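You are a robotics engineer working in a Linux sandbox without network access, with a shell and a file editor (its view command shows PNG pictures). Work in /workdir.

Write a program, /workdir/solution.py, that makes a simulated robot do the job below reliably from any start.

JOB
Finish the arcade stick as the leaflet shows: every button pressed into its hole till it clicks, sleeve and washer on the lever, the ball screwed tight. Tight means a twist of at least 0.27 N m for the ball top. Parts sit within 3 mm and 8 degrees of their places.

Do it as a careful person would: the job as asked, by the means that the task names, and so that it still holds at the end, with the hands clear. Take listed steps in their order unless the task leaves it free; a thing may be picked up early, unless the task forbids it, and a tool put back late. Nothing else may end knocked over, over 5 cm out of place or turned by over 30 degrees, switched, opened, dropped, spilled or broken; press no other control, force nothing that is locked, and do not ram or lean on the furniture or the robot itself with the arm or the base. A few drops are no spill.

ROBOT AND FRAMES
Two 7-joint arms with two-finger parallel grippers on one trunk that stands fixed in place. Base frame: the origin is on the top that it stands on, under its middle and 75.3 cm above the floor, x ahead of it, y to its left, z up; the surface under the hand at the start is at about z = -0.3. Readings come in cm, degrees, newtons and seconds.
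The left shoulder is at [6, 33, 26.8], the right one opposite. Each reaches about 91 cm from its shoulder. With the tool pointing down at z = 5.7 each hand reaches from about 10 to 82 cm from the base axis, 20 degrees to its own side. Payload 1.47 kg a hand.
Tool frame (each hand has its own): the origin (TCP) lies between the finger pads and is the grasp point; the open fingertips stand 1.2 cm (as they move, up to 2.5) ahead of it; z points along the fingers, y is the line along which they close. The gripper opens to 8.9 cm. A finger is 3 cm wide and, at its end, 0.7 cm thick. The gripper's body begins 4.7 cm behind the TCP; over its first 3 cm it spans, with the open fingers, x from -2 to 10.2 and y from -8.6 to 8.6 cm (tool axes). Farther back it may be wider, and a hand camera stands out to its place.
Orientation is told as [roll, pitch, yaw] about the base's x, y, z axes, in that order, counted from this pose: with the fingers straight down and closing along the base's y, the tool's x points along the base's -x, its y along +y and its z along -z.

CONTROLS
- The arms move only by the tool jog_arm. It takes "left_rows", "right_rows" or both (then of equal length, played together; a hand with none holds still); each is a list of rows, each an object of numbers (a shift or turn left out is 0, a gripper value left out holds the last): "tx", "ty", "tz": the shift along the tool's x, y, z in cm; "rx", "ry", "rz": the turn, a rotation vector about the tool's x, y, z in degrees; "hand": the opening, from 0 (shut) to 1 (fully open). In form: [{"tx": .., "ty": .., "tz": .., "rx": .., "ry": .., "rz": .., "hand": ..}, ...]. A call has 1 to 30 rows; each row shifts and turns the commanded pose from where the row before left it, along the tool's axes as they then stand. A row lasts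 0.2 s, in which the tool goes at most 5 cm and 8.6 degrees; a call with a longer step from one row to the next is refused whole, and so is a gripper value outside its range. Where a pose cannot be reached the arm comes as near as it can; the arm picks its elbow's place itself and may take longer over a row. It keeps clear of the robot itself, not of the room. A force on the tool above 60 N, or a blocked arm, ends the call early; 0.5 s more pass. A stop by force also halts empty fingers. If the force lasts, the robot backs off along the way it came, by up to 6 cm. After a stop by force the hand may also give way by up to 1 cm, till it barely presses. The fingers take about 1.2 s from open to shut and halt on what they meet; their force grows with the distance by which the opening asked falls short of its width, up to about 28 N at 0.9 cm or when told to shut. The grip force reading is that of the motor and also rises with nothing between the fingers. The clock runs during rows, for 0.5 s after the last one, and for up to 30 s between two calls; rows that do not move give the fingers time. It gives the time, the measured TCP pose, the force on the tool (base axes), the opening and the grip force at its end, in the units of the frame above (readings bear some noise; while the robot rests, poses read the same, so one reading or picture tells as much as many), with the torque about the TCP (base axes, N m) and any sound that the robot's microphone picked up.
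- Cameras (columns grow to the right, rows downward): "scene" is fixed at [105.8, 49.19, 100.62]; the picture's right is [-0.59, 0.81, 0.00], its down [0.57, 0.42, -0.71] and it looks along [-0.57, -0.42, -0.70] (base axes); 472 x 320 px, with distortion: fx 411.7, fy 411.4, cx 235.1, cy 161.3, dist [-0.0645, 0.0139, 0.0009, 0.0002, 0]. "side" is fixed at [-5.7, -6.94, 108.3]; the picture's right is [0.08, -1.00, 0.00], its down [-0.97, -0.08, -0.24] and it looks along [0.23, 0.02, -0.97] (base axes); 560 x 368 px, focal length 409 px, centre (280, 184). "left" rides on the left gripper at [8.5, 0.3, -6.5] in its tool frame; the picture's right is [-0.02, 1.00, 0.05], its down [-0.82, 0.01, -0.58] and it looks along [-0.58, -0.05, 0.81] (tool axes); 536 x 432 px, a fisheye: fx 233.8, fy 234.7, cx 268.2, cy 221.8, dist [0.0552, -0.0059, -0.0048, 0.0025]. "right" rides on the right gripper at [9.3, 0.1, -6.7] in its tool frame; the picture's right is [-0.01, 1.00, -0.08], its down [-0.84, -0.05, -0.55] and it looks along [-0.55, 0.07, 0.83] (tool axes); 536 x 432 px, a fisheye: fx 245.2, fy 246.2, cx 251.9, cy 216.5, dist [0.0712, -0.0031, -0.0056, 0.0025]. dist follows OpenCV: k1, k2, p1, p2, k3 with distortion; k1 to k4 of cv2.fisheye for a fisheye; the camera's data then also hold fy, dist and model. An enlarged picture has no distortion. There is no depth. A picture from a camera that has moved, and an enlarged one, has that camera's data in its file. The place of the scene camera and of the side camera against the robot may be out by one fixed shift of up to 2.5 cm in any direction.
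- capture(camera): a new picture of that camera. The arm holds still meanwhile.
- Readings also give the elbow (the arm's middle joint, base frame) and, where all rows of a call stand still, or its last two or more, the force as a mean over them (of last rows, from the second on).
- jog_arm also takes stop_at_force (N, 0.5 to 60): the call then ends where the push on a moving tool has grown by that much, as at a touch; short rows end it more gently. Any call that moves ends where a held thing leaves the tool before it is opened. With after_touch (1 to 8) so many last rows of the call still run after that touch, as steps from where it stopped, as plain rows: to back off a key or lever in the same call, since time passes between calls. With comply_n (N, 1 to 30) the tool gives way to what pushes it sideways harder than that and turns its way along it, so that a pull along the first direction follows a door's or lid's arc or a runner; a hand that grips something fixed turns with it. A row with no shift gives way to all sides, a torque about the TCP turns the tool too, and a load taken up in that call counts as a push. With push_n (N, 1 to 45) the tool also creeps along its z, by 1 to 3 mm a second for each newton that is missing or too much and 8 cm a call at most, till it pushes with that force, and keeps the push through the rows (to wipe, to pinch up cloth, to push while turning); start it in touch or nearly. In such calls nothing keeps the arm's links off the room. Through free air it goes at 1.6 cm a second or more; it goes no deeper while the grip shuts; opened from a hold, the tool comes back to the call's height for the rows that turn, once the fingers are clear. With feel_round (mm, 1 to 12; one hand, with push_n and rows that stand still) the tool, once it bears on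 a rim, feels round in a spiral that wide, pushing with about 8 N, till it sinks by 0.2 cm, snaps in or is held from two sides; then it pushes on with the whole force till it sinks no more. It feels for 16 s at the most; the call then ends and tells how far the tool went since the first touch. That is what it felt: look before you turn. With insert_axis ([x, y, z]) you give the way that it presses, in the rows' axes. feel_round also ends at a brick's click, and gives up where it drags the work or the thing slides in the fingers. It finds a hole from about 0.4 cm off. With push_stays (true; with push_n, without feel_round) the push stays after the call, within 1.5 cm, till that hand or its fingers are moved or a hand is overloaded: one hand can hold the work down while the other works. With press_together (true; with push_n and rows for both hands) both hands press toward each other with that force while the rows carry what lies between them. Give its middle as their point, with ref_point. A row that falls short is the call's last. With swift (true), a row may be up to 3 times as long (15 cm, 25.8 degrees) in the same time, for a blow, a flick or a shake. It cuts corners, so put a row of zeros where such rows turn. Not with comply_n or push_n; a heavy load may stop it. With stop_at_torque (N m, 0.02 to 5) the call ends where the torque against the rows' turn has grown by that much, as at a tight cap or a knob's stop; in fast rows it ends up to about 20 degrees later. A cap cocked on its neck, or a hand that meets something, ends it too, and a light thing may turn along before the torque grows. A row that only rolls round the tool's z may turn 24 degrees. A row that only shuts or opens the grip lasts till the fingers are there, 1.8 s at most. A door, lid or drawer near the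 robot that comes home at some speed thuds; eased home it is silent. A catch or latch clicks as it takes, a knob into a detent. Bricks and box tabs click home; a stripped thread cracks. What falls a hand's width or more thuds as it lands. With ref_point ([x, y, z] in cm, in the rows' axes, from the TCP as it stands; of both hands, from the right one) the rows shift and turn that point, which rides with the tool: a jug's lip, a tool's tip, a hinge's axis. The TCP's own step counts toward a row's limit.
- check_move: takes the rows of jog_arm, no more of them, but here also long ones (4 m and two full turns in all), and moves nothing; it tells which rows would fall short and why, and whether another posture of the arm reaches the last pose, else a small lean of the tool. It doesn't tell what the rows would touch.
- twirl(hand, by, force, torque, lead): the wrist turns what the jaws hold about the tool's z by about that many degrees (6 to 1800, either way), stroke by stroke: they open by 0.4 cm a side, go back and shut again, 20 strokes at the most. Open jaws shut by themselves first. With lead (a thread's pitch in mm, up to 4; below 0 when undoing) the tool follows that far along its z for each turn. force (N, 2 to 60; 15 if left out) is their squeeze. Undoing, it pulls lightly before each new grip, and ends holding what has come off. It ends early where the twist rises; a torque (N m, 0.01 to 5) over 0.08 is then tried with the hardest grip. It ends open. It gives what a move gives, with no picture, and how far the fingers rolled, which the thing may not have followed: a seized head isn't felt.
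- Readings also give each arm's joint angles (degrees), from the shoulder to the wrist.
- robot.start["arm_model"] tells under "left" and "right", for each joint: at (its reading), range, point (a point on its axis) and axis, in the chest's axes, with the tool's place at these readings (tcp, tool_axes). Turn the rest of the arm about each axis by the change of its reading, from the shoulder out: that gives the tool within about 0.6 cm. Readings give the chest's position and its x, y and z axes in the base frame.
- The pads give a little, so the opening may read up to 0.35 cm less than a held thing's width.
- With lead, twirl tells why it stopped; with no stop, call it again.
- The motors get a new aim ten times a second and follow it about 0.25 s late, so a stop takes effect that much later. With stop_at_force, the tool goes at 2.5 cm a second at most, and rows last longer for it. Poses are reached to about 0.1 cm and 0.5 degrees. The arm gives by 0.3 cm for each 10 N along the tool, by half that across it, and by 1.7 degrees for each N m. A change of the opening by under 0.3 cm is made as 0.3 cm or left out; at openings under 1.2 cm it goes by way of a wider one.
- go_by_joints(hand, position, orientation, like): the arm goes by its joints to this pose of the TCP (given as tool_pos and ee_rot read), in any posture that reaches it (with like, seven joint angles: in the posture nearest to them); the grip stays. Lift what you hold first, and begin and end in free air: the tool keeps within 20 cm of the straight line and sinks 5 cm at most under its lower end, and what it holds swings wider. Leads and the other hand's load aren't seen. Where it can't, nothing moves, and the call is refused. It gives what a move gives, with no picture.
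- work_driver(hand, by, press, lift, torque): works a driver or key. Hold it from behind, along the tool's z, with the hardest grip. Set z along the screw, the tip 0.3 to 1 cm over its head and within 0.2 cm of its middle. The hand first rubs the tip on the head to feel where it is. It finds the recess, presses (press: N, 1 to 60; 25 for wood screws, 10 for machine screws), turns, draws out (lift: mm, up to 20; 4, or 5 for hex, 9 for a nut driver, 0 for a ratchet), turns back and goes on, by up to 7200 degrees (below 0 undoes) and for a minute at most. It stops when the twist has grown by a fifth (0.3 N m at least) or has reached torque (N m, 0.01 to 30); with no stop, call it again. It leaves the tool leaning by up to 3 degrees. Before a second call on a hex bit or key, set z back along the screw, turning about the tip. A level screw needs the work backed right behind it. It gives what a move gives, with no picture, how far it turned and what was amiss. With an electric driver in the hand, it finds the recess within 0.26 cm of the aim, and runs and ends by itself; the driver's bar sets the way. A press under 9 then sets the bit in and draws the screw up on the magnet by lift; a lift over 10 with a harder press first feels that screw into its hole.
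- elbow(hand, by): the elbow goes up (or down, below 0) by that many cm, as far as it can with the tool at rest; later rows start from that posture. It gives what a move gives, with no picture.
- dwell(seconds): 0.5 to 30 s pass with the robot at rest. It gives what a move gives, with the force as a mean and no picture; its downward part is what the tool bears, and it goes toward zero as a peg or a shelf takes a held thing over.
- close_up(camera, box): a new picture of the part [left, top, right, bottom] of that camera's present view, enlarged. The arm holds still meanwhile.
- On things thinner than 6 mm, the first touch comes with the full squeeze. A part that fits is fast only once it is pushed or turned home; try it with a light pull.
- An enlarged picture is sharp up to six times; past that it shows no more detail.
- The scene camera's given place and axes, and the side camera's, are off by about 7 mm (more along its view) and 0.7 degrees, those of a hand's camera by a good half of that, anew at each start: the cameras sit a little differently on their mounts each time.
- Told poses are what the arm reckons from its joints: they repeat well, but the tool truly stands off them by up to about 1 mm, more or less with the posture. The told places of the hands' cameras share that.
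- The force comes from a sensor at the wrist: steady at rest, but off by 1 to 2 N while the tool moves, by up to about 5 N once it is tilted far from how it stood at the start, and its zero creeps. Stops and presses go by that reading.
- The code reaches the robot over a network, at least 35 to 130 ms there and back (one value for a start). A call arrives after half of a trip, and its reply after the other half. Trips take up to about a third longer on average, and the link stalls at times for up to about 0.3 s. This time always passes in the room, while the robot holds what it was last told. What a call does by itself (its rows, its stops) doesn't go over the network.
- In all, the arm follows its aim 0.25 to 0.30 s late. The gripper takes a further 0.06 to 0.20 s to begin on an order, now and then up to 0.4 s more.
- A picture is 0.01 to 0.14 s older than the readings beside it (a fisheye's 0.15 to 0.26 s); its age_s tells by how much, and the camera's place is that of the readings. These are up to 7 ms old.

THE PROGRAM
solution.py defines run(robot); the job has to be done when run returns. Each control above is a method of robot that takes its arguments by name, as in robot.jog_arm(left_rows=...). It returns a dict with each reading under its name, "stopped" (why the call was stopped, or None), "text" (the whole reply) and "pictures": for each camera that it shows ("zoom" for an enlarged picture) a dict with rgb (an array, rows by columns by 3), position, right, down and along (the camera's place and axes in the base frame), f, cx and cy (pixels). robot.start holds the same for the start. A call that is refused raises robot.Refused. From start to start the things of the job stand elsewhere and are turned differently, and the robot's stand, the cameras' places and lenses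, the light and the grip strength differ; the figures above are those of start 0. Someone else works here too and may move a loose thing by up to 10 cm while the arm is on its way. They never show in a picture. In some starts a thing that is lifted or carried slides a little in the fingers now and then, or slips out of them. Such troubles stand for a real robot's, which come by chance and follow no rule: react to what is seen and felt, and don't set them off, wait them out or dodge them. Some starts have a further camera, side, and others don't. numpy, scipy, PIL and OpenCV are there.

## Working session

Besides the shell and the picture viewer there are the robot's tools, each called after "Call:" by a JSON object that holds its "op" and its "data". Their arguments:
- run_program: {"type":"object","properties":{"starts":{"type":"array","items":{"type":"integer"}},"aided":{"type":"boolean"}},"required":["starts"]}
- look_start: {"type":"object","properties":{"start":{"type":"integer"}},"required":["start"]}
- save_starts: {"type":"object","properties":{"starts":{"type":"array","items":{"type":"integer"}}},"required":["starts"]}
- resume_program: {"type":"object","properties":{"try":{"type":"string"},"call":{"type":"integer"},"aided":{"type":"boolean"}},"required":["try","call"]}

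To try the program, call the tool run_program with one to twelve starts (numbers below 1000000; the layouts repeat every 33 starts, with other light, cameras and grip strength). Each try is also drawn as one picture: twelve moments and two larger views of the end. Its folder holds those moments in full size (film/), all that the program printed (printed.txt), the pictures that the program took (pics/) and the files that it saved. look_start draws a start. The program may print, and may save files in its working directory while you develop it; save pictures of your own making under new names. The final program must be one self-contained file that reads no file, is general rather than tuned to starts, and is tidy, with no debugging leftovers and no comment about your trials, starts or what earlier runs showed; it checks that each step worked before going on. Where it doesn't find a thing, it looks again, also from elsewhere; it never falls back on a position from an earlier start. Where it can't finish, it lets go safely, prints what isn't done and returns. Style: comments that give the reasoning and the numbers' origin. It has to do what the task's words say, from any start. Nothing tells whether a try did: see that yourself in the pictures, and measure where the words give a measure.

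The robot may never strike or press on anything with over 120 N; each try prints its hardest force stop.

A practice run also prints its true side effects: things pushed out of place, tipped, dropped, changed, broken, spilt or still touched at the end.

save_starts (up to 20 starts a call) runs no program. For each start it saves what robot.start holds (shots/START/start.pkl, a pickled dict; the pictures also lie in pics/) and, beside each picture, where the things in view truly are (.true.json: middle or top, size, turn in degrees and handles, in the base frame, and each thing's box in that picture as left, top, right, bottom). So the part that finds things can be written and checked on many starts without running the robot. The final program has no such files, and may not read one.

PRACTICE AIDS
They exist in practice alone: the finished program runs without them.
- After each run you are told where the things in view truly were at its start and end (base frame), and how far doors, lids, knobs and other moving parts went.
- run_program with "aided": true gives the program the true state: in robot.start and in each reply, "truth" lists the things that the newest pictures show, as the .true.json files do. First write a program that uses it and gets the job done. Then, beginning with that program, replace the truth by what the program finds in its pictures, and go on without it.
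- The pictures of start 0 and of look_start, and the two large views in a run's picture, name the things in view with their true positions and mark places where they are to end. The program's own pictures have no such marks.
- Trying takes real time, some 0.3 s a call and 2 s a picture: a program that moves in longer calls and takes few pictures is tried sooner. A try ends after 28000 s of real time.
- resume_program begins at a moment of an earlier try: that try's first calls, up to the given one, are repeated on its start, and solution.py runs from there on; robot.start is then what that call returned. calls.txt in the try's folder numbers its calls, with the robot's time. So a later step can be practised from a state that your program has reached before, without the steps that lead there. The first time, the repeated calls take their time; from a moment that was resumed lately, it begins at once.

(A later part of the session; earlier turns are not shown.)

```bash
cd /workdir; grep -n "^def \|^class \|    def " solution.py | head -200
```

```text
32:def norm(v):
36:def dot(a, b):
40:def unit(v):
44:def across(v, axis):
49:def angle(a, b):
53:def angle_about(axis, a, b):
58:def heading(degrees):
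63:def turn(rotation_vector):
68:def turn_vector(matrix):
72:def axes_from(z, y):
79:def axes_along(z):
84:def rotate(axes, v):
108:def fingertip(opening):
113:def finger_balls(opening):
125:class Trouble(Exception):
129:class Arm:
132:    def __init__(self, robot, name, readings):
165:    def position(self):
169:    def axes(self):
174:    def joints(self):
178:    def opening(self):
182:    def squeeze(self):
186:    def force(self):
190:    def load(self):
195:    def parked(self):
200:    def links(self, joints):
210:    def forward(self, joints):
215:    def inverse(self, position, axes, swivel=0):
223:        def swung(radians, start, towards):
258:    def hand_balls(self, opening):
272:    def arm_balls(self, joints):
279:    def balls(self, parked=False):
286:    def call(self, control, **arguments):
293:    def jog(self, rows, **options):
303:    def rows(self, shift, pace, twist=np.zeros(3)):
310:    def glide(self, position, axes=None, pace=1.0, within=0.3):
322:    def swing(self, joints, splits=3):
339:    def feel(self, shift, force, row=0.3):
343:    def push(self, forces, clicks):
366:    def set_opening(self, opening):
376:def sample(image, pixels):
385:class Camera:
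388:    def __init__(self, arm, picture=None):
403:    def correct(self, fix):
407:    def project(self, points):
415:    def detail(self, point):
421:    def open_pixels(self, balls):
438:class View(Camera):
441:    def __init__(self, arm, picture, balls):
451:    def image(self):
455:    def colours(self, points):
458:    def shows(self, points):
471:def circle(middle, radius, count):
476:def rectangle(middle, half, spacing):
485:def join(tuples):
489:def grid(middle, axes, half, step):
495:def gradient(image):
500:def blur(field, sigma):
504:def find_edges(view, points, tangents, reach, brighter=0):
531:def solve(rows, offsets, weights, spread, doubts, drift=0.0):
545:def match(views, plane, outlines, tone=lambda colours: colours.max(axis=-1)):
568:def median_colour(views, spots, share=1.0):
594:def panel_outline(covered):
603:class Case:
604:    def __init__(self):
610:    def at(self, points):
614:    def foot(self):
618:    def fitted(self):
622:    def covered(self):
626:    def inset(self, points):
631:    def solids(self):
637:    def search(self, views, near, half):
650:    def outline_from(self, eye):
664:    def refit(self, views):
668:    def fit(self, views, reaches, doubts, cameras=()):
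708:def stereo(first, second):
734:def standing_points(pairs, table):
745:class Mat:
748:    def __init__(self, views, case):
760:    def solids(self):
763:    def inset(self, points):
768:class Leaflet:
772:    def __init__(self, cloud, table, random):
795:    def solids(self):
801:    def distance(self, points):
804:    def read_colours(self, views):
826:class Shape:
833:    def __init__(self, name, scale, profile, rings, waist):
842:    def depth(self, axis):
847:    def contains(self, points):
852:    def outline(self, slant, distance):
854:        def hoop(radius, height):
857:        def unhidden(points, start):
884:    def outline_from(self, sight, axis):
899:def kit_shapes(scale):
900:    def button(name, body, flange, cap):
906:    def tube(name, outer, inner, height, brighter):
918:class Part:
921:    def __init__(self, shape, middle, axis=UP, colour=None):
925:    def out_of(self, position, axes):
929:    def into(self, position, axes):
932:    def turned_to(self, axis):
938:    def tilt(self):
942:    def foot(self):
946:    def by_ends(self):
951:    def width(self):
955:    def solids(self):
963:    def seen_colour(self, views):
967:    def find_thread(self, views):
989:    def fit(self, views, reaches, doubts=(0.5, 0.5, 0.5, 15, 15), axes=np.eye(3), floor=-np.inf):
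1024:class Seat:
1036:    def __init__(self, name, case, shape, place, colour=None):
1040:    def pose(self, height):
1043:    def takes(self, hold):
1051:def edge_field(view, plane):
1059:def round_spots(views, middle, half, heights):
1096:def directions(tilts, apart):
1102:class Spot:
1106:    def __init__(self, views, place, roundness=0):
1111:    def fields(self):
1117:    def guesses(self, parts, shifts, count):
1139:class Box:
1140:    def __init__(self, middle, axes, half):
1143:    def distance(self, points):
1148:class Drum:
1149:    def __init__(self, middle, axis, radius, height):
1152:    def distance(self, points):
1160:class Room:
1163:    def __init__(self, arms):
1174:    def add_clutter(self, points):
1180:    def clear(self, solids):
1186:    def add(self, thing):
1190:    def distance(self, points, skip=(), floor=True):
1202:    def gaps(self, arm, joints, hand, skip=()):
1229:    def gap(self, arm, joints):
1241:    def free_shoulders(self, leaflet, doubt):
1257:    def waypoints(self, arm, start, goal):
1270:    def route(self, arm, goal):
1276:        def free(a, b):
1307:    def travel(self, arm, goal):
1317:    def make_way(self, arm=None):
1337:class Bench:
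1340:    def __init__(self, robot):
1349:    def parts(self):
1353:    def missing(self):
1358:    def look(self, arm, place=None, radius=None):
1374:    def stand(self, arm, *view):
1379:    def point_camera(self, arm, eye, target, width=None, shift=np.zeros(3)):
1403:    def tiles(self, arm, middles):
1410:    def nearest_arm(self, place):
1413:    def find_case(self, first=()):
1424:    def glance(self):
1442:    def tour(self, twist):
1462:    def get_ready(self):
1473:    def survey(self, twist):
1480:    def understand(self, pairs, views):
1504:    def in_sight(self, place, eyes):
1510:    def views_of(self, views, place):
1516:    def levels(self, place):
1524:    def settle(self, part):
1536:    def best_pose(self, spot, shape, effort):
1554:    def is_taken(self, place, margin):
1559:    def find_spots(self, views, middle, half):
1572:    def find_parts(self, spots, sure):
1599:    def is_hole(self, part, views):
1612:    def collect(self, views, middle, half, sure):
1629:    def go_round(self, place, height, twist):
1636:    def comb(self, views, twist):
1653:    def search(self, lost):
1663:    def take_stock(self, twist):
1673:    def recalibrate(self, views, panel):
1701:def nearest(aims):
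1703:    def cost(aim):
1710:def is_over(aim, shift=2.5, twist=25):
1719:def lean_cost(degrees):
1724:def holds(shape):
1740:class Planner:
1743:    def __init__(self, bench):
1747:    def aims(self, arm, hold, target, moving=None):
1779:    def places(self, arm, hold, goal, moving=None):
1781:        def heading_cost(aim):
1801:    def presses(self, arm, point, leans):
1812:    def rests(self, shape, tilt, moving=None):
1832:    def transfer(self, start, goal, places):
1834:        def leans(hold):
1853:    def plan(self, part, seat):
1861:        def first_move(start, stops):
1889:class Job:
1892:    def __init__(self, robot):
1903:    def prepare(self):
1921:    def touch_panel(self):
1942:    def hover(self, aim):
1951:    def rise(arm, way=UP):
1958:    def reach_down(self, aim):
1973:    def view_case(self, arm):
1978:    def follow_case(self, arm):
1986:    def check_case(self, arm):
1993:    def check_part(self, arm, part):
1995:        def fit(guess):
2023:    def check_grip(self, arm):
```

```bash
cd /workdir; sed -n 1889,2403p solution.py
```

```text
class Job:
    """The steps of the work.  Each checks its outcome and raises Trouble if that is wrong."""

    def __init__(self, robot):
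        self.bench = Bench(robot)
        self.arms, self.room, self.case = self.bench.arms, self.bench.room, self.bench.case
        self.planner = Planner(self.bench)
        self.seats = []   # in the order of the leaflet's steps
        self.done = []    # the seats whose parts are in and fast
        self.lost = None  # a part that has gone astray, as it was last seen
        self.holds_taken = collections.Counter()  # for each seat
        self.last_aim = None
        self.leaflet_moved = False

    def prepare(self):
        self.bench.get_ready()
        for twist in (0, 45, 90):  # a further tour is turned, to see the bench from elsewhere
            try:
                self.bench.survey(twist)
                self.touch_panel()
                break
            except Trouble:
                if twist == 90:
                    raise
        shapes, colours = self.bench.shapes, self.bench.colours
        for n, row in enumerate(('small', 'upper', 'lower')):
            shape = shapes['large button' if n else 'small button']
            self.seats += [Seat(f'{row} button {i % 4 + 1}', self.case, shape, HOLES[i], colours[i])
                           for i in range(4 * n, 4 * n + 4)]
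        for name in ('sleeve', 'washer', 'ball'):
            self.seats.append(Seat(name, self.case, shapes[name], LEVER))

    def touch_panel(self):
        """Each hand views the panel from close by, and touches it to be sure of its height."""
        views, heights = [], []
        for arm in reversed(self.arms):
            aims = self.planner.presses(arm, self.case.at(BARE_SPOT), [0])
            if not aims:
                continue
            first = nearest(aims)
            side = first.axes[:, 0]
            second = max(aims, key=lambda aim: angle(aim.axes[:, 0], side) - 30 * aim.cost)
            for aim in (first, second):
                self.hover(aim)
                views.append(self.view_case(arm))
                if copy.copy(self.case).refit(views[-1:]) < GOOD_FIT:
                    raise Trouble('the case is no longer where it was seen')
            if arm.feel(second.position - 1.3 * UP - arm.position, 4):
                heights.append(arm.position[2] - fingertip(0))
            self.rise(arm)
        if heights and abs(np.mean(heights) - self.case.middle[2]) < 0.7:
            self.bench.recalibrate(views, np.mean(heights))

    def hover(self, aim):
        self.last_aim = aim
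        self.room.make_way(aim.arm)
        if not aim.arm.hold:
            aim.arm.set_opening(aim.opening)
        if not is_over(aim, 0.3, 2):
            self.room.travel(aim.arm, aim.joints)

    @staticmethod
    def rise(arm, way=UP):
        goal, out = arm.position + HOVER * way, across(arm.position - arm.shoulder, UP)
        try:
            arm.glide(goal, pace=0.3, within=1)
        except Trouble:  # at its own body or the end of its reach, the arm needs a slanting way
            arm.glide(goal + 2.5 * np.sign(BEST_REACH - norm(out)) * unit(out), pace=0.3, within=1)

    def reach_down(self, aim):
        """Brings the open fingers down round a part."""
        arm = aim.arm
        arm.set_opening(aim.opening)
        arm.glide(aim.position + (HOVER - 1.5) * aim.way, aim.axes)
        if arm.feel(aim.position - arm.position, 5) and norm(aim.position - arm.position) > 0.3:
            tips = [(0, side * (aim.opening / 2 + 0.3), fingertip(aim.opening)) for side in (1, -1)]
            self.room.add_clutter(arm.position + tips @ arm.axes.T)  # so the next try differs
            self.rise(arm, aim.way)
            raise Trouble('the fingers met something on the way down to it')
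        if aim.hold.by_ends:  # it lies in a tight spot, so the fingers take what depth there is
            arm.feel(-0.6 * aim.way, 3, row=0.09)

    # -------------------------------------------------------------------------------- looking

    def view_case(self, arm):
        """A picture of the panel between the fingers and the camera."""
        place = 0.6 * arm.position + 0.4 * Camera(arm).eye
        return self.bench.look(arm, np.append(place[:2], self.case.middle[2]), 9)

    def follow_case(self, arm):
        """Measures the case from close by; False if it isn't about where it was."""
        before = self.case.middle, self.case.axes
        score = self.case.refit([self.view_case(arm)])
        if score < GOOD_FIT:
            self.case.middle, self.case.axes = before
        return score >= GOOD_FIT

    def check_case(self, arm):
        """Measures the case.  If it has been moved away, finds it anew and gives False."""
        if self.follow_case(arm):
            return True
        self.bench.find_case([self.case.middle[:2]])
        return False

    def check_part(self, arm, part):
        """Measures a loose part from close by."""
        def fit(guess):
            """One picture tells its place and its heading, but hardly its height or its tilt."""
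            axes = axes_from(UP, np.cross(UP, guess.axis) + 1e-6)
            return guess.fit([view], NEAR_FIT, (0.5, 0.5, 0.02, 10, 0.4), axes)

        view, shape, seen = self.bench.look(arm, part.middle, 3.2), part.shape, copy.copy(part)
        if fit(seen) < 0.75 or part.tilt > 0:  # it may have rolled a little, or toppled
            axes = [part.axis] if shape.kind == 'ball' else np.vstack([
                turn(np.arange(-30, 31, 10)[:, None] * UP) @ part.axis,
                directions([0, LYING[shape.kind], 180], 10)])
            base = part.middle - shape.depth(part.axis) * UP
            poses = [Part(shape, base + shape.depth(axis) * UP, axis) for axis in axes]
            shifts = grid(0, np.eye(3), (1.4, 1.4), 0.2)
            guess = max(Spot([view], part.middle).guesses(poses, shifts, 3), key=fit)
            if guess.score > seen.score + 0.03:
                seen = guess
        # An empty place scores up to 0.3, so a dim part passes if it is just where it was.
        least = 0.38 if norm(seen.middle - part.middle) < 0.4 else GOOD_FIT
        # Shadow changes a hue by a few degrees; orange and yellow, the nearest, are 20 apart.
        if seen.score < least or angle(seen.seen_colour([view]), part.colour) > 17:
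            self.room.things.remove(part)
            self.lost = part
            raise Trouble('it is no longer where it was seen')
        part.middle, part.axis = seen.middle, seen.axis
        if shape.kind == 'ball':
            part.find_thread([view])
        self.bench.settle(part)

    def check_grip(self, arm):
        # The fingers were told to shut 1 cm farther than the part lets them, which takes 20 N.
        if arm.opening < arm.hold.width - 0.65 or arm.squeeze < 5:
            self.lost, arm.hold = arm.load, None
            raise Trouble('it is not in the fingers')

    def check_hold(self, arm):
        """Measures how the part lies in the fingers: as it was taken, unless it clearly slid."""
        self.check_grip(arm)
        taken, part, kind = arm.load, arm.load, arm.hold.shape.kind
        view = self.bench.look(arm, part.middle, 3.2)
        to_beat = part.fit([view], NEAR_FIT, (0.2, 0.05, 0.015, 0.2, 0.2), arm.axes) + 0.08
        # A slide is a few mm and degrees.  Farther off, a mirrored pose or the lever behind it may
        # look alike, so that is searched only if the part is plainly not as it was taken.
        misfit = part.score < 0.5 and kind != 'sleeve'  # which shows poorly in any case
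        reach, lean = (1.2, 80) if misfit else (0.45, 16)
        leans = [0] if kind == 'ball' else range(-lean, lean + 1, 8)
        poses = list(map(taken.turned_to, turn(np.outer(leans, arm.axes[:, 1])) @ taken.axis))
        shifts = grid(0, arm.axes[:, ::2], (reach, reach), 0.15)
        for guess in Spot([view], taken.middle).guesses(poses, shifts, 3):
            guess.fit([view], NEAR_FIT, (0.5, 0.05, 0.5, 2, 15), arm.axes)
            shift, tilt = guess.middle - taken.middle, angle(guess.axis, taken.axis)
            # One picture leaves the distance in doubt, so only a shift across the sight counts.
            slid = norm(across(shift, unit(taken.middle - view.eye))) > 0.25 or tilt > 4 or misfit
            if slid and guess.score > to_beat and norm(shift) < 1.7 * reach and tilt < lean + 6:
                part, to_beat = guess, guess.score
        if part.score > 0.4:  # else it hardly shows between the fingers
            arm.hold = part.into(arm.position, arm.axes)

    def check_thread(self, arm):
        """Holds the ball out to the other hand's camera, and spins it till its thread shows."""
        other = self.arms[arm is self.arms[0]]
        eye = self.case.middle + (0, 8 * arm.side, 28)
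        if not self.bench.stand(arm, eye, eye + (0, 30 * other.side, -10)):
            return
        place, ahead, blank = arm.position, arm.axes[:, 2], 0
        for slant in (25, 80):  # from in front, then from the side
            cos, sin, _ = heading(slant)
            eye = place + 26 * (cos * ahead + sin * unit(across(UP, ahead)))
            if not self.bench.point_camera(other, eye, arm.load.middle):
                continue
            for last in sorted(range(-150, 151, 60), reverse=bool(arm.joints[6] > 0)):
                joints = np.append(arm.joints[:6], last)
                if self.room.gap(arm, np.linspace(arm.joints, joints, 12)).min() < 2:
                    continue
                self.room.travel(arm, joints)
                ball = arm.load
                view = self.bench.look(other, ball.middle, 3.2)
                if ball.fit([view], NEAR_FIT) > GOOD_FIT and ball.find_thread([view]):
                    if angle(ball.axis, arm.load.axis) > 7:  # more than the picture is off
                        arm.hold = arm.hold.turned_to(ball.axis @ arm.axes)
                    return
                blank += ball.score > GOOD_FIT
        if blank > 3:  # so a pad hides it, and the next hold has to be square to this one
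            arm.hold = arm.hold.turned_to(heading(90))

    def check_seated(self, arms, seat, proud):
        """Measures the part in its seat, where it may stand up to so much over its final height."""
        def fit(part):
            doubts = 0.1, 0.1, 0.3, 5, 5
            return part.fit(views, NEAR_FIT, doubts, floor=self.case.middle[2] - 0.1)

        views = []
        for arm in arms:
            self.follow_case(arm)  # feeling for a hole may drag it along
            views.append(self.bench.look(arm, seat.pose(seat.home).middle, 3.2))
        home = seat.pose(seat.home)
        part = max((seat.pose(seat.home + rise) for rise in np.arange(0, proud, 0.3)), key=fit)
        off = part.middle - home.middle
        # The bare lever is so like its sleeve that it scores up to 0.55, the sleeve 0.75 and more.
        least = 0.65 if seat.shape.kind == 'sleeve' else 0.45
        if (part.score < least or norm(off[:2]) > 0.35 or off[2] > proud or part.tilt > 8
                or seat.shape.kind == 'button' and self.bench.is_hole(part, views)):
            self.lost = home
            raise Trouble('it is not in its place')

    # -------------------------------------------------------------------------------- carrying

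    def choose(self, seat):
        """A part that suits the seat, its first pick, and where that takes it."""
        def suits(part):
            if part.shape is not seat.shape or seat.colour is None:
                return part.shape is seat.shape
            # Print and plastic differ in hue, so a part has the nearest of the leaflet's colours.
            colours = np.array([other.colour for other in self.seats if other.shape is seat.shape])
            return angle(colours[angle(part.colour, colours).argmin()], seat.colour) < 8

        for twist in (0, self.room.random.uniform(20, 70)):
            if twist:
                self.bench.take_stock(twist)
            # One that lies needs more room at the seat, so it goes before the seats fill up.
            for part in sorted(filter(suits, self.bench.parts), key=lambda part: -part.tilt):
                plan = self.planner.plan(part, seat)
                if plan:
                    return part, *plan
                if not self.leaflet_moved and self.make_room(part):
                    self.room.things.remove(part)
                    self.lost = part  # it may have leant on the leaflet
                    raise Trouble('it lay too close to the leaflet')
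        in_sight = any(map(suits, self.bench.parts))
        raise Trouble('no hand can take it' if in_sight else 'it is not in sight')

    def make_room(self, part):
        """Slides the leaflet back a little, if the part lies right at its foot; True if so."""
        leaflet = self.bench.leaflet
        if leaflet.solids()[0].distance(part.middle) > part.shape.radius + 2:
            return False
        self.room.clear([Drum(part.middle, UP, 5, 6)])  # stray matches gather in that narrow gap
        out = unit(across(leaflet.axes[:, 2], UP))
        # A push near its middle and low down neither turns nor tips it.  The pads' sides do the
        # pushing, with the camera turned away, and they start 1 cm off the page.
        near = (3 * leaflet.middle + across(part.middle - leaflet.middle, leaflet.axes[:, 2])) / 3
        slope = leaflet.axes[:, 1] / leaflet.axes[2, 1]
        points = [near + slope * (self.room.table + height - near[2]) for height in (3, 6.5)]
        aim = nearest([aim for point in points for arm in self.arms
                       for aim in self.planner.presses(arm, point + 2.3 * out, [0])
                       if angle(aim.axes[:, 0], out) < 25])
        if not aim:
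            return False
        arm, self.leaflet_moved = aim.arm, True
        self.hover(aim)
        arm.glide(aim.position, aim.axes, pace=0.3)
        arm.feel(-3.4 * out, 20)  # it goes by about half of the 5 cm that it may be out of place
        leaflet.middle = leaflet.middle - out * max((aim.position - arm.position) @ out - 1, 0)
        arm.glide(aim.position, pace=0.3)
        self.rise(arm)
        self.room.free_shoulders(leaflet, 1.5)  # it may have turned a little
        return True

    def pick_up(self, part, aim):
        """Takes the part; False if, seen from close by, it needs another plan."""
        arm, shape = aim.arm, part.shape
        for _ in range(3):
            self.hover(aim)
            self.check_part(arm, part)
            aim = nearest(self.planner.places(arm, aim.hold, part, part))
            if not aim or is_over(aim):
                break
        if not (aim and is_over(aim)):
            self.planner.shunned.append(self.last_aim)
            return False
        self.reach_down(aim)
        self.room.things.remove(part)
        arm.hold = hold = part.into(arm.position, arm.axes)
        # Shutting centres the part between the pads and squares it to them.
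        hold.middle[1] = 0
        if aim.hold.by_ends:
            hold.axis = aim.hold.axis
        elif shape.kind != 'ball':
            hold.axis = unit(hold.axis * (1, 0, 1)) * np.sign(hold.axis @ aim.hold.axis)
        arm.set_opening(hold.width - 1)
        self.rise(arm, aim.way)
        self.check_grip(arm)
        if shape.kind == 'washer':  # its peg stays behind
            self.room.add_clutter(part.foot[None])
        return True

    def bring(self, arm, goal):
        """Carries the part over a goal and measures it there; the aim, or None if there is none."""
        measured = False
        for _ in range(5):
            aim = nearest(self.planner.places(arm, arm.hold, goal))
            if not aim or (measured and is_over(aim)):
                return aim
            self.hover(aim)
            self.check_hold(arm)
            measured = isinstance(goal, Part) or self.check_case(arm)
        raise Trouble('the hand does not get it over its goal')

    def put_down(self, arm):
        """Sets the held part down on the mat: upright, else on its side, else as it can."""
        shape = arm.hold.shape
        rests = [arm.rest] * isinstance(arm.rest, Part) + self.planner.rests(shape, 0)
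        rests += self.planner.rests(shape, LYING[shape.kind])
        rests.sort(key=lambda rest: rest.tilt > 0)
        rests += self.planner.rests(shape, 180 - arm.hold.tilt)
        aim = next(filter(None, (self.bring(arm, rest) for rest in rests)), None)
        if not aim:
            raise Trouble('there is no room to put it down')
        arm.glide(aim.position + (HOVER - 1.5) * aim.way, aim.axes)
        if not arm.feel(aim.position + 0.4 * aim.way - arm.position, 5):
            arm.feel(-0.5 * aim.way, 3, row=0.06)
        part, arm.hold = arm.load, None
        part.middle[2] = aim.target.middle[2]  # even if it has slid in the fingers
        self.bench.settle(part)
        self.room.things.append(part)
        arm.set_opening(aim.opening)
        self.rise(arm, aim.way)
        self.check_part(arm, part)

    # -------------------------------------------------------------------------------- fitting

    def lower(self, aim, seat):
        """Lowers the part into its seat; False, and back above it, if it doesn't go in."""
        arm = aim.arm
        depth = seat.pose(seat.mouth).middle[2] - aim.target.middle[2]
        enough = min(0.4 * depth, 0.3)  # heights are known to about 0.15 cm
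        arm.glide(aim.position + (depth + 1) * UP, aim.axes, pace=0.4)
        # The touch is light: from about 6 N on, a part tilts in the fingers.
        arm.feel(aim.position - arm.position, 3, row=0.09)
        if seat.shape.kind == 'ball' and arm.position[2] - aim.position[2] > enough:
            enough = arm.position[2] - aim.position[2] - 0.33  # its thread begins 0.5 inside it
        for _ in range(3):  # the sleeve and the washer have two rims to pass
            if enough < arm.position[2] - aim.position[2] < depth + 0.5:
                arm.jog(REST, push_n=3, feel_round=5, insert_axis=(-UP @ arm.axes).tolist())
        self.check_grip(arm)
        # Farther aside than the spiral reaches, it has slipped down beside its seat.
        off = arm.position - aim.position
        if off[2] <= enough and norm(off[:2]) < 0.7:
            return True
        arm.glide(aim.position + HOVER * UP, pace=0.3, within=1)
        return False

    def let_go(self, arm, seat):
        """Leaves the part that has been lowered into its seat, and looks that it stays there."""
        if seat.shape.kind == 'ball':  # start the thread while the ball is held straight
            self.twist(arm)
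        self.lost, arm.hold = seat.pose(seat.home), None  # till it has been seen in its seat
        arm.set_opening(2 * seat.shape.radius + 0.5)
        self.rise(arm)
        self.check_seated([arm], seat, seat.play)
        self.case.filled.append(seat)
        self.lost = None

    def insert(self, seat):
        """Fetches the seat's part and puts it in, in as many holds as that takes."""
        while self.holds_taken[seat] < 15:
            self.holds_taken[seat] += 1
            part, pick, goal = self.choose(seat)
            arm = pick.arm
            arm.rest = part if seat.shape.kind == 'washer' else goal  # it goes back on its peg
            if not self.pick_up(part, pick):
                continue
            for misses in range(3):
                # The ball's outline doesn't tell where its thread is, if it has rolled.
                if seat.shape.kind == 'ball' and (misses or self.holds_taken[seat] > 1):
                    self.check_thread(arm)
                aim = self.bring(arm, seat)
                if not aim:
                    break
                if self.lower(aim, seat):
                    self.let_go(arm, seat)
                    return
            self.put_down(arm)
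            if aim:
                break
        raise Trouble('it does not go in')

    def press(self, seat):
        """Presses a button home with the shut fingers."""
        top = seat.pose(seat.home).middle + seat.shape.height / 2 * UP
        leans = 0, 10, -10, 20, -20
        aim = nearest([aim for arm in self.arms for aim in self.planner.presses(arm, top, leans)])
        if not aim:
            raise Trouble('no hand can press it')
        arm = aim.arm
        self.hover(aim)
        clicks = arm.readings['clicks']
        arm.glide(aim.position + UP, aim.axes, pace=0.4)
        arm.feel(-2.7 * UP, 8, row=0.2)
        home = aim.position[2] - 0.5
        if arm.position[2] < home - 0.45:  # the panel lies 0.7 under a button's top
            self.rise(arm)
            self.case.filled.remove(seat)
            raise Trouble('it is not in its hole')
        clicked = arm.push(PRESSES, clicks)
        # One that makes no click under the whole force, yet lies level with the rest, was home.
        level = arm.position[2] < home + 0.2
        self.rise(arm)
        if not (clicked or level):
            self.check_case(arm)
            raise Trouble('it did not click home')

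    @staticmethod
    def twist(arm):
        """Turns the ball between the fingers by three strokes, or till it is tight; True if so.

        Over more strokes than that, the elbow wanders off its place.
        """
        axes = arm.axes
        for stroke in range(3):
            if stroke:
                arm.glide(arm.position, axes)
            # The lever's M6 thread has a lead of 1 mm.
            stop = arm.call('twirl', hand=arm.name, by=STROKE, torque=TIGHT, lead=1.0)
            if stop:
                return 'torque' in stop
        return False

    def screw(self, seat):
        """Screws the ball down till it is tight."""
        hold = min(holds(seat.shape), key=lambda item: item[0] - item[1].tilt)[1]
        for _ in range(6):  # twice as many strokes as the thread's four to five turns need
            for _ in range(2):  # the second time from the case as it was measured
                aim = nearest([aim for arm in self.arms
                               for aim in self.planner.places(arm, hold, seat)])
                if not aim:
                    raise Trouble('no hand can turn it')
                self.hover(aim)
                self.check_case(aim.arm)
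            arm = aim.arm
            self.reach_down(aim._replace(position=aim.position - 0.15 * UP))
            tight = self.twist(arm)
            arm.set_opening(aim.opening)
            self.rise(arm)
            self.check_seated([arm], seat, 0.3 if tight else seat.play)
            if tight:
                return
        raise Trouble('it did not get tight')

    def finish(self, seat):
        if seat not in self.case.filled:
            self.insert(seat)
        if seat.shape.kind == 'button':
            self.press(seat)
        if seat.shape.kind == 'ball':
            self.screw(seat)
        self.done.append(seat)

    # -------------------------------------------------------------------------------- the whole

    def empty_hands(self):
        """After trouble: lifts the hands clear, and puts down what they still hold."""
        for arm in self.arms:
            if arm.hold:
                arm.call('dwell', seconds=1.0)  # time for the fingers to shut if the part is gone
                with contextlib.suppress(Trouble):
                    self.check_grip(arm)
            if self.room.gap(arm, arm.joints[None])[0] < 0:
                with contextlib.suppress(Trouble):  # else the next move gets out by the joints
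                    self.rise(arm)
            if arm.hold:
                self.put_down(arm)

    def recover(self, seat):
        """After trouble: looks whether the seat has its part after all, else where that is."""
        self.empty_hands()
        lost, place = self.lost, seat.pose(seat.home).middle
        elsewhere = lost and (lost.shape is not seat.shape or norm((lost.middle - place)[:2]) > 1)
        if not elsewhere:
            if seat in self.case.filled:
                self.case.filled.remove(seat)
            with contextlib.suppress(Trouble):
                self.check_seated(self.bench.go_round(place, 20, 0), seat, seat.play)
                self.case.filled.append(seat)
                lost = None
        self.lost = None
        if lost:
            self.bench.search(lost)

    def work(self):
        """Takes the steps in their order.  A seat that gives trouble is tried up to six times."""
        for seat in self.seats:
            for tries in range(1, 7):
                try:
                    if tries > 1:
                        self.recover(seat)
                    self.finish(seat)
                    break
                except Trouble as trouble:
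                    if tries == 6:
                        raise Trouble(f'{seat.name}: {trouble}') from trouble
                    if self.last_aim and (tries > 1 or not self.lost):  # one loss may be chance
                        self.planner.shunned.append(self.last_aim)
            self.planner.shunned.clear()

    def run(self):
        try:
            self.prepare()
            self.work()
            print('The arcade stick is finished.')
        except (Trouble, self.bench.robot.Refused) as trouble:
            left = [seat.name for seat in self.seats if seat not in self.done]
            print(f"Stopped at {trouble}.  Not done: {', '.join(left) or 'all of it'}.")
        for ending in (self.empty_hands, self.room.make_way) * 2:  # again, from the free posture
            with contextlib.suppress(Trouble):
                ending()


def run(robot):
    Job(robot).run()
```

```bash
cd /workdir; python3 -c "
from PIL import Image
import glob
for f in sorted(glob.glob('runs/036_start71000/film/*'))[-1:]:
    print(f, Image.open(f).size)
"; sed -n 768,825p solution.py; sed -n 1410,1503p solution.py; for s in 71007 71056; do grep -n -B14 -A12 dwell runs/036_start$s/calls.txt; done
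```

```text
runs/036_start71000/film/11_1031s.png (640, 400)
class Leaflet:
    """The leaflet on its sloping stand; x runs to the reader's right, y up the page."""
    WIDTH, LENGTH = 43, 31.2  # an A3 page and its board

    def __init__(self, cloud, table, random):
        tall = cloud[cloud[:, 2] > table + 8]  # over the case and the other low things
        if len(tall) < 300:
            raise Trouble('the leaflet is not in sight')
        # Of many planes through three of the points, the page is the sloping one that has most.
        a, b, c = tall[random.integers(len(tall), size=(3, 500))]
        normals = unit(np.cross(b - a, c - a))
        members = np.array([np.abs((tall - point) @ n) < 0.5 for point, n in zip(a, normals)])
        sloping = (np.abs(normals[:, 2]) > 0.2) & (np.abs(normals[:, 2]) < 0.9)
        page = tall[members[np.argmax(members.sum(axis=1) * sloping)]]
        for _ in range(3):
            middle = page.mean(axis=0)
            normal = np.linalg.svd(page - middle, full_matrices=False)[2][2]
            page = tall[np.abs((tall - middle) @ normal) < 0.7]
            page = page[cKDTree(page).query_ball_point(page, 5, return_length=True) > 60]
        self.axes = axes_from(normal * np.sign(normal[2]), UP)
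        low, high = np.percentile((page - middle) @ self.axes[:, :2], [0.2, 99.8], axis=0)
        low[1] = (table - middle[2]) / self.axes[2, 1]
        # What is missing of its width, as a blank or hidden end, may be on either side.
        low[0], high[0] = min(low[0], high[0] - self.WIDTH), max(high[0], low[0] + self.WIDTH)
        high[1] = max(high[1], low[1] + self.LENGTH)  # its top margin is blank too
        self.middle, self.half = middle + self.axes[:, :2] @ (low + high) / 2, (high - low) / 2

    def solids(self):
        """The board, and the narrower prop behind it."""
        back = -self.axes[:, 2]
        return [Box(self.middle + depth * back, self.axes, np.append(self.half - less, depth))
                for less, depth in ((0, 0.7), (4, 7))]

    def distance(self, points):
        return np.min([solid.distance(points) for solid in self.solids()], axis=0)

    def read_colours(self, views):
        """Each hole's colour in the drawing "from above".

        The drawing shows the finished panel at about 0.4 of its size.
        """
        points, tangents, brighter = panel_outline([True] * len(HOLES))
        scales = np.arange(0.3, 0.5, 0.005)
        outlines = [(scale * points, tangents, brighter) for scale in scales]
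        middles = np.array([circle(hole, 0.45, 8)[0] for hole in HOLES])
        page = grid(self.middle, self.axes, self.half, 0.1)
        views = [view for view in views if angle(view.eye - self.middle, self.axes[:, 2]) < 60]
        for view in sorted(views, key=lambda view: -view.shows(page[:100:8, ::8]).sum())[:12]:
            score, best, middle = match([view], page, outlines)
            dots = middle + scales[best] * middles @ self.axes.T
            if score > 0.55 and view.shows(dots).all():  # it scores 0.8, other drawings under 0.3
                return np.array([median_colour([view], [points]) for points in dots])
        raise Trouble('the leaflet could not be read')


# ------------------------------------------------------------------------------------ the parts


    def nearest_arm(self, place):
        return min(self.arms, key=lambda arm: abs(norm(across(place - arm.shoulder, UP)) - 40))

    def find_case(self, first=()):
        """Looks down from high up, from one place after another, till the case shows."""
        for x, y in (*first, (45, 0), (45, 25), (45, -25), (65, 0), (25, 0), (25, 55), (25, -55)):
            below = np.array([x, y, 0.0])
            arm = self.nearest_arm(below)
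            if self.stand(arm, below + 55 * UP, below):
                view = self.look(arm)
                if self.case.search([view], view.eye, (50, 50)):
                    return arm
        raise Trouble('the case is not in sight')

    def glance(self):
        """Looks for the leaflet from where the hands get with their shoulders still."""
        for play, x, ahead in ((0, 40, -20), (0, 25, 25), (20, 45, -10), (40, 45, 10)):
            eye, pairs = np.array([x, 0, 58.0]), []
            for arm in self.arms:
                arm.sweep = arm.sweep + (-play, play)
            for arm in sorted(self.arms, key=lambda arm: abs(arm.joints[0] - 45)):
                shifts = 6 * np.array([heading(-45.0 * arm.side), heading(45.0 * arm.side)])
                if not pairs and self.stand(arm, eye, eye + (ahead, 0, -48), 90, shifts[0]):
                    views, first = [self.look(arm)], arm.position
                    for shift in shifts:
                        arm.glide(first + shift)
                        views.append(self.look(arm))
                    pairs = list(itertools.combinations(views, 2))
            with contextlib.suppress(Trouble):
                return Leaflet(standing_points(pairs, 0), 0, self.room.random)
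        raise Trouble('the leaflet is not in sight')

    def tour(self, twist):
        """Takes both cameras round the stations; returns stereo pairs and enlarged views."""
        middle = self.case.middle * (1, 1, 0)
        outward = angle_about(UP, heading(0), middle) + twist
        frame = turn(outward * UP)[:, :2]
        middles = [middle + frame @ (a, b) for a in (-20, 0, 20) for b in (-33, -11, 11, 33)]
        pairs, views = [], []
        for arm in self.arms:
            for count, (*places, width) in enumerate(STATIONS):
                eye, target = middle + np.multiply(places, (1, arm.side)) @ frame.T
                shift = 8 * heading(outward + 45 + 90 * count)
                if self.stand(arm, eye - shift / 2 + 48 * UP, target, outward + width, shift):
                    first = self.look(arm)
                    if first.shows(self.case.at(HOLES)).mean() > 0.7:
                        views.append(self.look(arm, self.case.middle, 14.5))
                    arm.glide(arm.position + shift)
                    pairs.append((first, self.look(arm)))
                    views += self.tiles(arm, middles)
        return pairs, views

    def get_ready(self):
        """Lifts and opens the hands, and finds out how far the shoulders may turn."""
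        for arm in self.arms:
            arm.glide(np.append(arm.position[:2], max(arm.position[2], HEADROOM + 11)))
            if arm.opening < FULL_OPENING - 1:
                arm.set_opening(FULL_OPENING)
        leaflet = self.glance()
        self.room.free_shoulders(leaflet, 2.5)  # a glance may be that far off
        leaflet.half += 1
        self.room.things = [leaflet]

    def survey(self, twist):
        """Finds the case, the mat, the leaflet and the parts, and calibrates the cameras."""
        self.find_case()
        pairs, views = self.tour(twist)
        self.understand(pairs, views)
        self.comb(views, twist)

    def understand(self, pairs, views):
        room, case = self.room, self.case
        of_case = [view for view in views if view.shows(case.at(HOLES)).mean() > 0.5]
        if len({view.arm for view in of_case}) < 2:
            raise Trouble('the case did not show to both cameras')
        reaches = 2, 1.6, 1.2, 1.2, 1, 0.6, 0.3, 0.15, 0.1
        score = case.fit(of_case, reaches, (2, 2, 1, 5, 0.05), self.arms)
        if score < 0.7:  # it is over 0.9 if the case has stayed in its place
            raise Trouble('the views of the case do not agree')
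        wide = [view for pair in pairs for view in pair]
        for view in wide + views:
            view.correct(view.arm.lens_fix)
        room.table = case.foot - MAT_THICKNESS * case.scale
        cloud = standing_points(pairs, room.table)
        self.mat, self.leaflet = Mat(wide + views, case), Leaflet(cloud, room.table, room.random)
        self.colours = self.leaflet.read_colours(views)
        self.shapes, self.far_views = kit_shapes(case.scale), of_case
        room.free_shoulders(self.leaflet, 0)
        room.things, room.clutter = [], None
        room.add_clutter(cloud[room.distance(cloud) > 1.7])
        for thing in (self.mat, case, self.leaflet):
            room.add(thing)
        self.collect(views, case.middle, 52, SURE_FIT)

564-564 820.1 s go_by_joints
565-565 821.4 s jog_arm
566-566 821.4 s close_up
567-567 821.6 s close_up
568-568 823.5 s go_by_joints
569-569 824.8 s jog_arm
570-570 824.9 s capture
571-571 828.0 s go_by_joints
572-572 829.2 s jog_arm
573-573 829.3 s close_up
574-574 829.4 s close_up
575-575 831.4 s go_by_joints
576-576 832.6 s jog_arm
577-577 832.7 s capture
578:578 835.4 s dwell
579-579 838.1 s go_by_joints
580-580 839.3 s jog_arm
581-581 839.4 s close_up
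582-582 840.7 s jog_arm
583-583 843.5 s jog_arm
584-584 846.0 s jog_arm
585-585 847.2 s jog_arm
586-586 849.0 s jog_arm
587-587 849.1 s close_up
588-588 851.3 s go_by_joints
589-589 852.5 s jog_arm
590-590 852.5 s close_up
490-490 711.6 s jog_arm
491-491 714.8 s jog_arm
492-492 716.2 s jog_arm
493-493 717.4 s jog_arm
494-494 719.2 s jog_arm
495-495 721.4 s jog_arm
496-496 723.1 s go_by_joints
497-497 724.3 s jog_arm
498-498 724.4 s close_up
499-499 725.9 s jog_arm
500-500 729.0 s jog_arm
501-501 730.4 s jog_arm
502-502 732.2 s jog_arm
503-503 734.1 s go_by_joints
504:504 735.8 s dwell
505-505 738.7 s go_by_joints
506-506 739.9 s jog_arm
507-507 742.5 s go_by_joints
508-508 743.7 s jog_arm
509-509 743.8 s close_up
510-510 745.4 s go_by_joints
511-511 746.6 s jog_arm
512-512 746.7 s close_up
513-513 748.8 s go_by_joints
514-514 750.0 s jog_arm
515-515 750.1 s close_up
516-516 759.9 s go_by_joints
```

View /workdir/runs/036_start71007/film.png

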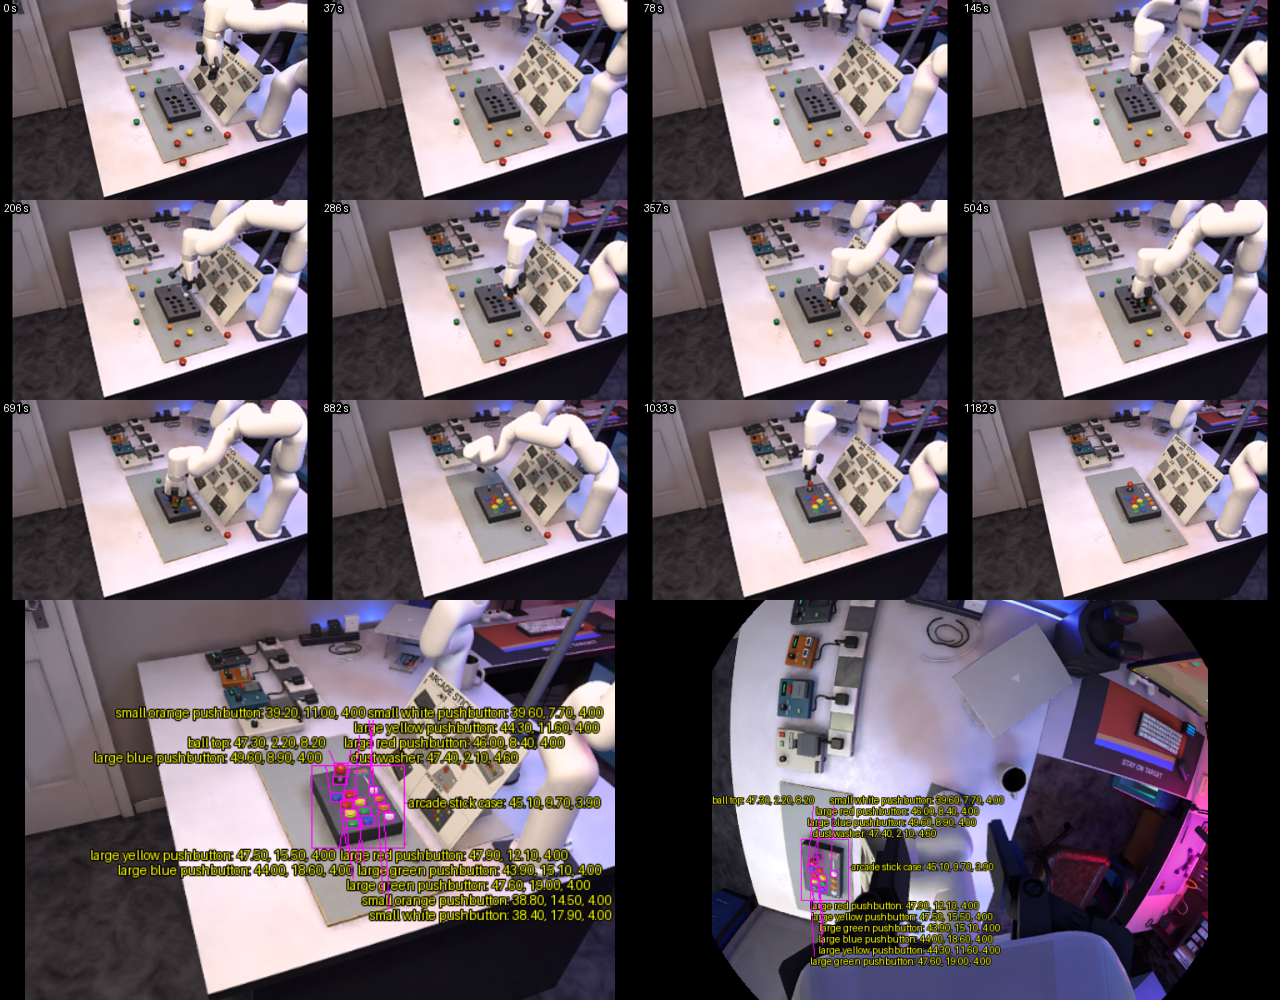

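View /workdir/runs/036_start71056/film.png

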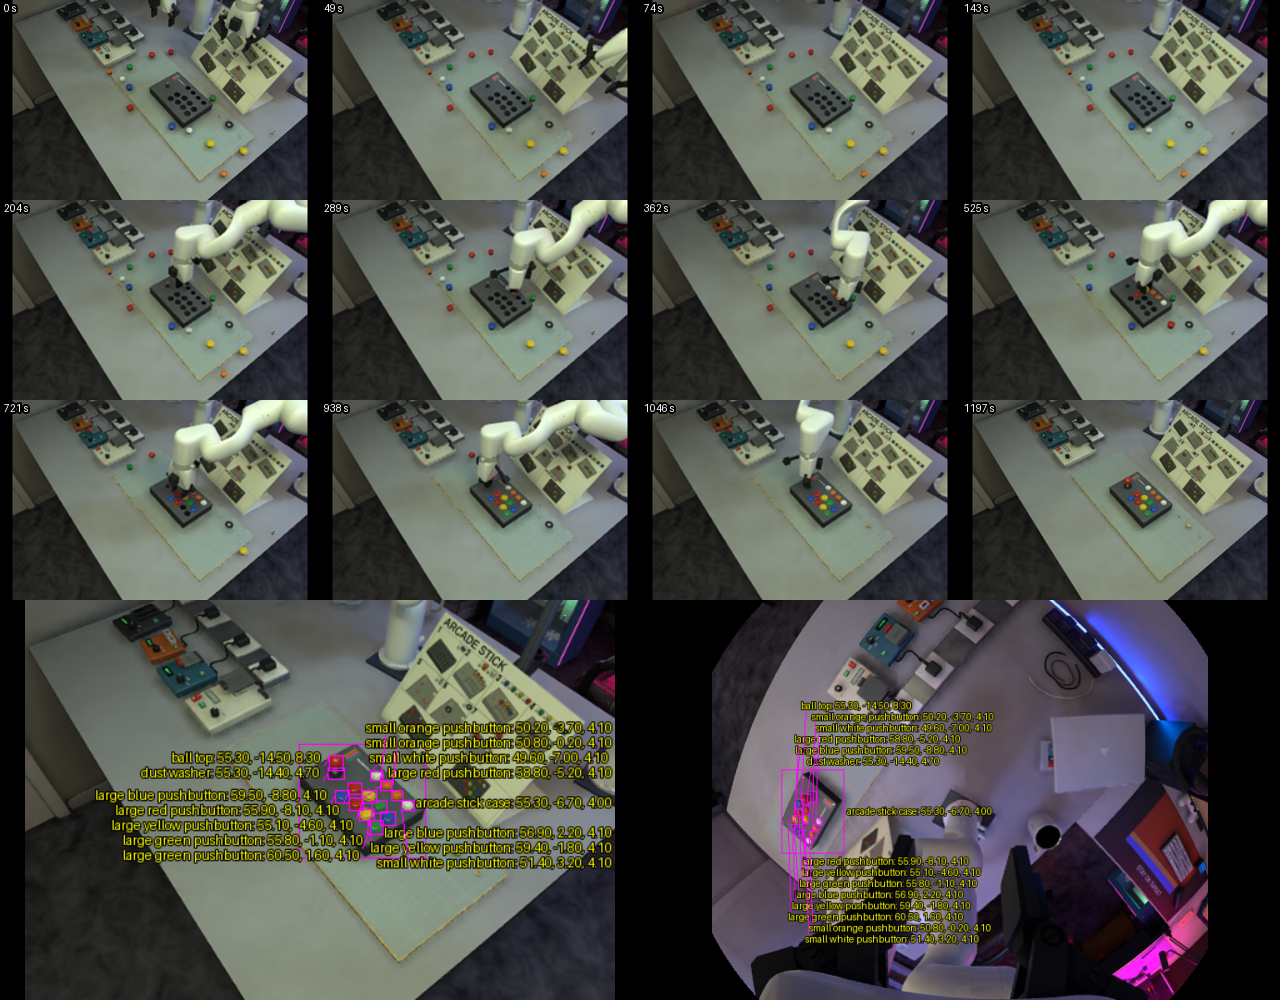

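```bash
cd /workdir; cat runs/036_start71056/pics/$(ls runs/036_start71056/pics | grep json | sed -n 150p); echo; ls runs/036_start71056/pics | grep png | tr '\n' ' '; echo; sed -n 284,302p solution.py
```

```text
{"position": [63.64, 7.54, 15.43], "right": [-0.9962, -0.0129, -0.0861], "down": [-0.0538, 0.8685, 0.4929], "along": [0.0685, 0.4955, -0.8659], "f": 1317.4, "cx": 261.2, "cy": 176.7, "age_s": 0.22}
000_left.png 000_right.png 000_scene.png 000_side.png 001_left.png 002_right.png 011_left.png 013_left.png 015_left.png 021_left.png 025_left.png 026_zoom.png 028_left.png 029_zoom.png 030_zoom.png 031_zoom.png 032_zoom.png 033_zoom.png 034_zoom.png 035_zoom.png 039_left.png 040_zoom.png 042_left.png 043_zoom.png 044_zoom.png 045_zoom.png 046_zoom.png 047_zoom.png 048_zoom.png 049_zoom.png 050_zoom.png 054_left.png 055_zoom.png 057_left.png 058_zoom.png 059_zoom.png 060_zoom.png 061_zoom.png 062_zoom.png 066_left.png 067_zoom.png 069_left.png 070_zoom.png 071_zoom.png 072_zoom.png 073_zoom.png 074_zoom.png 075_zoom.png 076_zoom.png 077_zoom.png 081_left.png 082_zoom.png 084_left.png 085_zoom.png 086_zoom.png 087_zoom.png 088_zoom.png 089_zoom.png 090_zoom.png 091_zoom.png 092_zoom.png 099_right.png 100_zoom.png 102_right.png 103_zoom.png 104_zoom.png 105_zoom.png 106_zoom.png 107_zoom.png 108_zoom.png 109_zoom.png 110_zoom.png 114_right.png 115_zoom.png 117_right.png 118_zoom.png 119_zoom.png 120_zoom.png 121_zoom.png 122_zoom.png 123_zoom.png 124_zoom.png 125_zoom.png 129_right.png 130_zoom.png 132_right.png 133_zoom.png 134_zoom.png 135_zoom.png 136_zoom.png 137_zoom.png 138_zoom.png 142_right.png 143_zoom.png 145_right.png 146_zoom.png 147_zoom.png 148_zoom.png 149_zoom.png 153_right.png 154_zoom.png 156_right.png 157_zoom.png 158_zoom.png 159_zoom.png 160_zoom.png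 161_zoom.png 162_zoom.png 168_zoom.png 172_zoom.png 175_zoom.png 181_zoom.png 184_zoom.png 188_zoom.png 193_zoom.png 196_zoom.png 206_zoom.png 209_zoom.png 216_zoom.png 225_zoom.png 226_zoom.png 233_zoom.png 234_zoom.png 247_zoom.png 255_zoom.png 256_zoom.png 262_zoom.png 263_zoom.png 278_zoom.png 286_zoom.png 287_zoom.png 292_zoom.png 293_zoom.png 306_zoom.png 314_zoom.png 315_zoom.png 322_zoom.png 323_zoom.png 336_zoom.png 343_zoom.png 350_zoom.png 356_zoom.png 365_zoom.png 371_zoom.png 376_zoom.png 383_zoom.png 384_zoom.png 389_zoom.png 390_zoom.png 402_zoom.png 410_zoom.png 411_zoom.png 416_zoom.png 417_zoom.png 431_zoom.png 439_zoom.png 440_zoom.png 445_zoom.png 446_zoom.png 458_zoom.png 465_zoom.png 466_zoom.png 473_zoom.png 474_zoom.png 487_zoom.png 495_zoom.png 496_zoom.png 501_zoom.png 502_zoom.png 514_zoom.png 522_zoom.png 523_zoom.png 528_zoom.png 529_zoom.png 542_zoom.png 553_zoom.png 556_zoom.png 559_zoom.png 565_zoom.png 568_zoom.png 571_zoom.png 574_zoom.png 577_zoom.png 580_zoom.png 585_zoom.png 586_zoom.png 587_zoom.png 588_zoom.png 589_zoom.png 590_zoom.png 591_zoom.png 592_zoom.png 593_zoom.png 596_zoom.png 598_zoom.png 599_zoom.png 600_zoom.png 601_zoom.png 602_zoom.png 603_zoom.png 604_zoom.png 605_zoom.png 608_zoom.png 609_zoom.png 610_zoom.png 611_zoom.png 612_zoom.png 613_zoom.png 614_zoom.png 615_zoom.png 616_zoom.png 622_zoom.png 629_zoom.png 630_zoom.png 636_zoom.png 637_zoom.png 652_zoom.png 659_zoom.png 660_zoom.png 667_zoom.png 668_zoom.png 681_zoom.png 688_zoom.png 689_zoom.png 696_zoom.png 697_zoom.png 703_zoom.png 711_zoom.png 712_zoom.png 718_zoom.png 719_zoom.png 724_zoom.png 731_zoom.png 732_zoom.png 743_zoom.png 744_zoom.png 748_zoom.png 750_zoom.png 759_zoom.png 761_zoom.png 764_zoom.png 766_zoom.png 775_zoom.png 776_zoom.png 779_zoom.png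 782_zoom.png 788_zoom.png 789_zoom.png 
                          np.c_[position + hand[:, :3] @ axes.T, hand[:, 3]]])

    def call(self, control, **arguments):
        """Works a control; gives the reason why it stopped, if it did."""
        reply = getattr(self.robot, control)(**arguments)
        self.readings.update(reply)
        self.readings['clicks'] += bool(re.search('heard:.*(snap|click)', reply['text']))
        return reply['stopped']

    def jog(self, rows, **options):
        """Plays rows, 30 to a call; True if they were stopped.  Unasked for, that is trouble."""
        for first in range(0, len(rows), 30):
            stop = self.call('jog_arm', **{self.name + '_rows': rows[first:first + 30]}, **options)
            if stop and not options:
                raise Trouble(f'the {self.name} arm stopped: {stop}')
            if stop:
                return True
        return False
```

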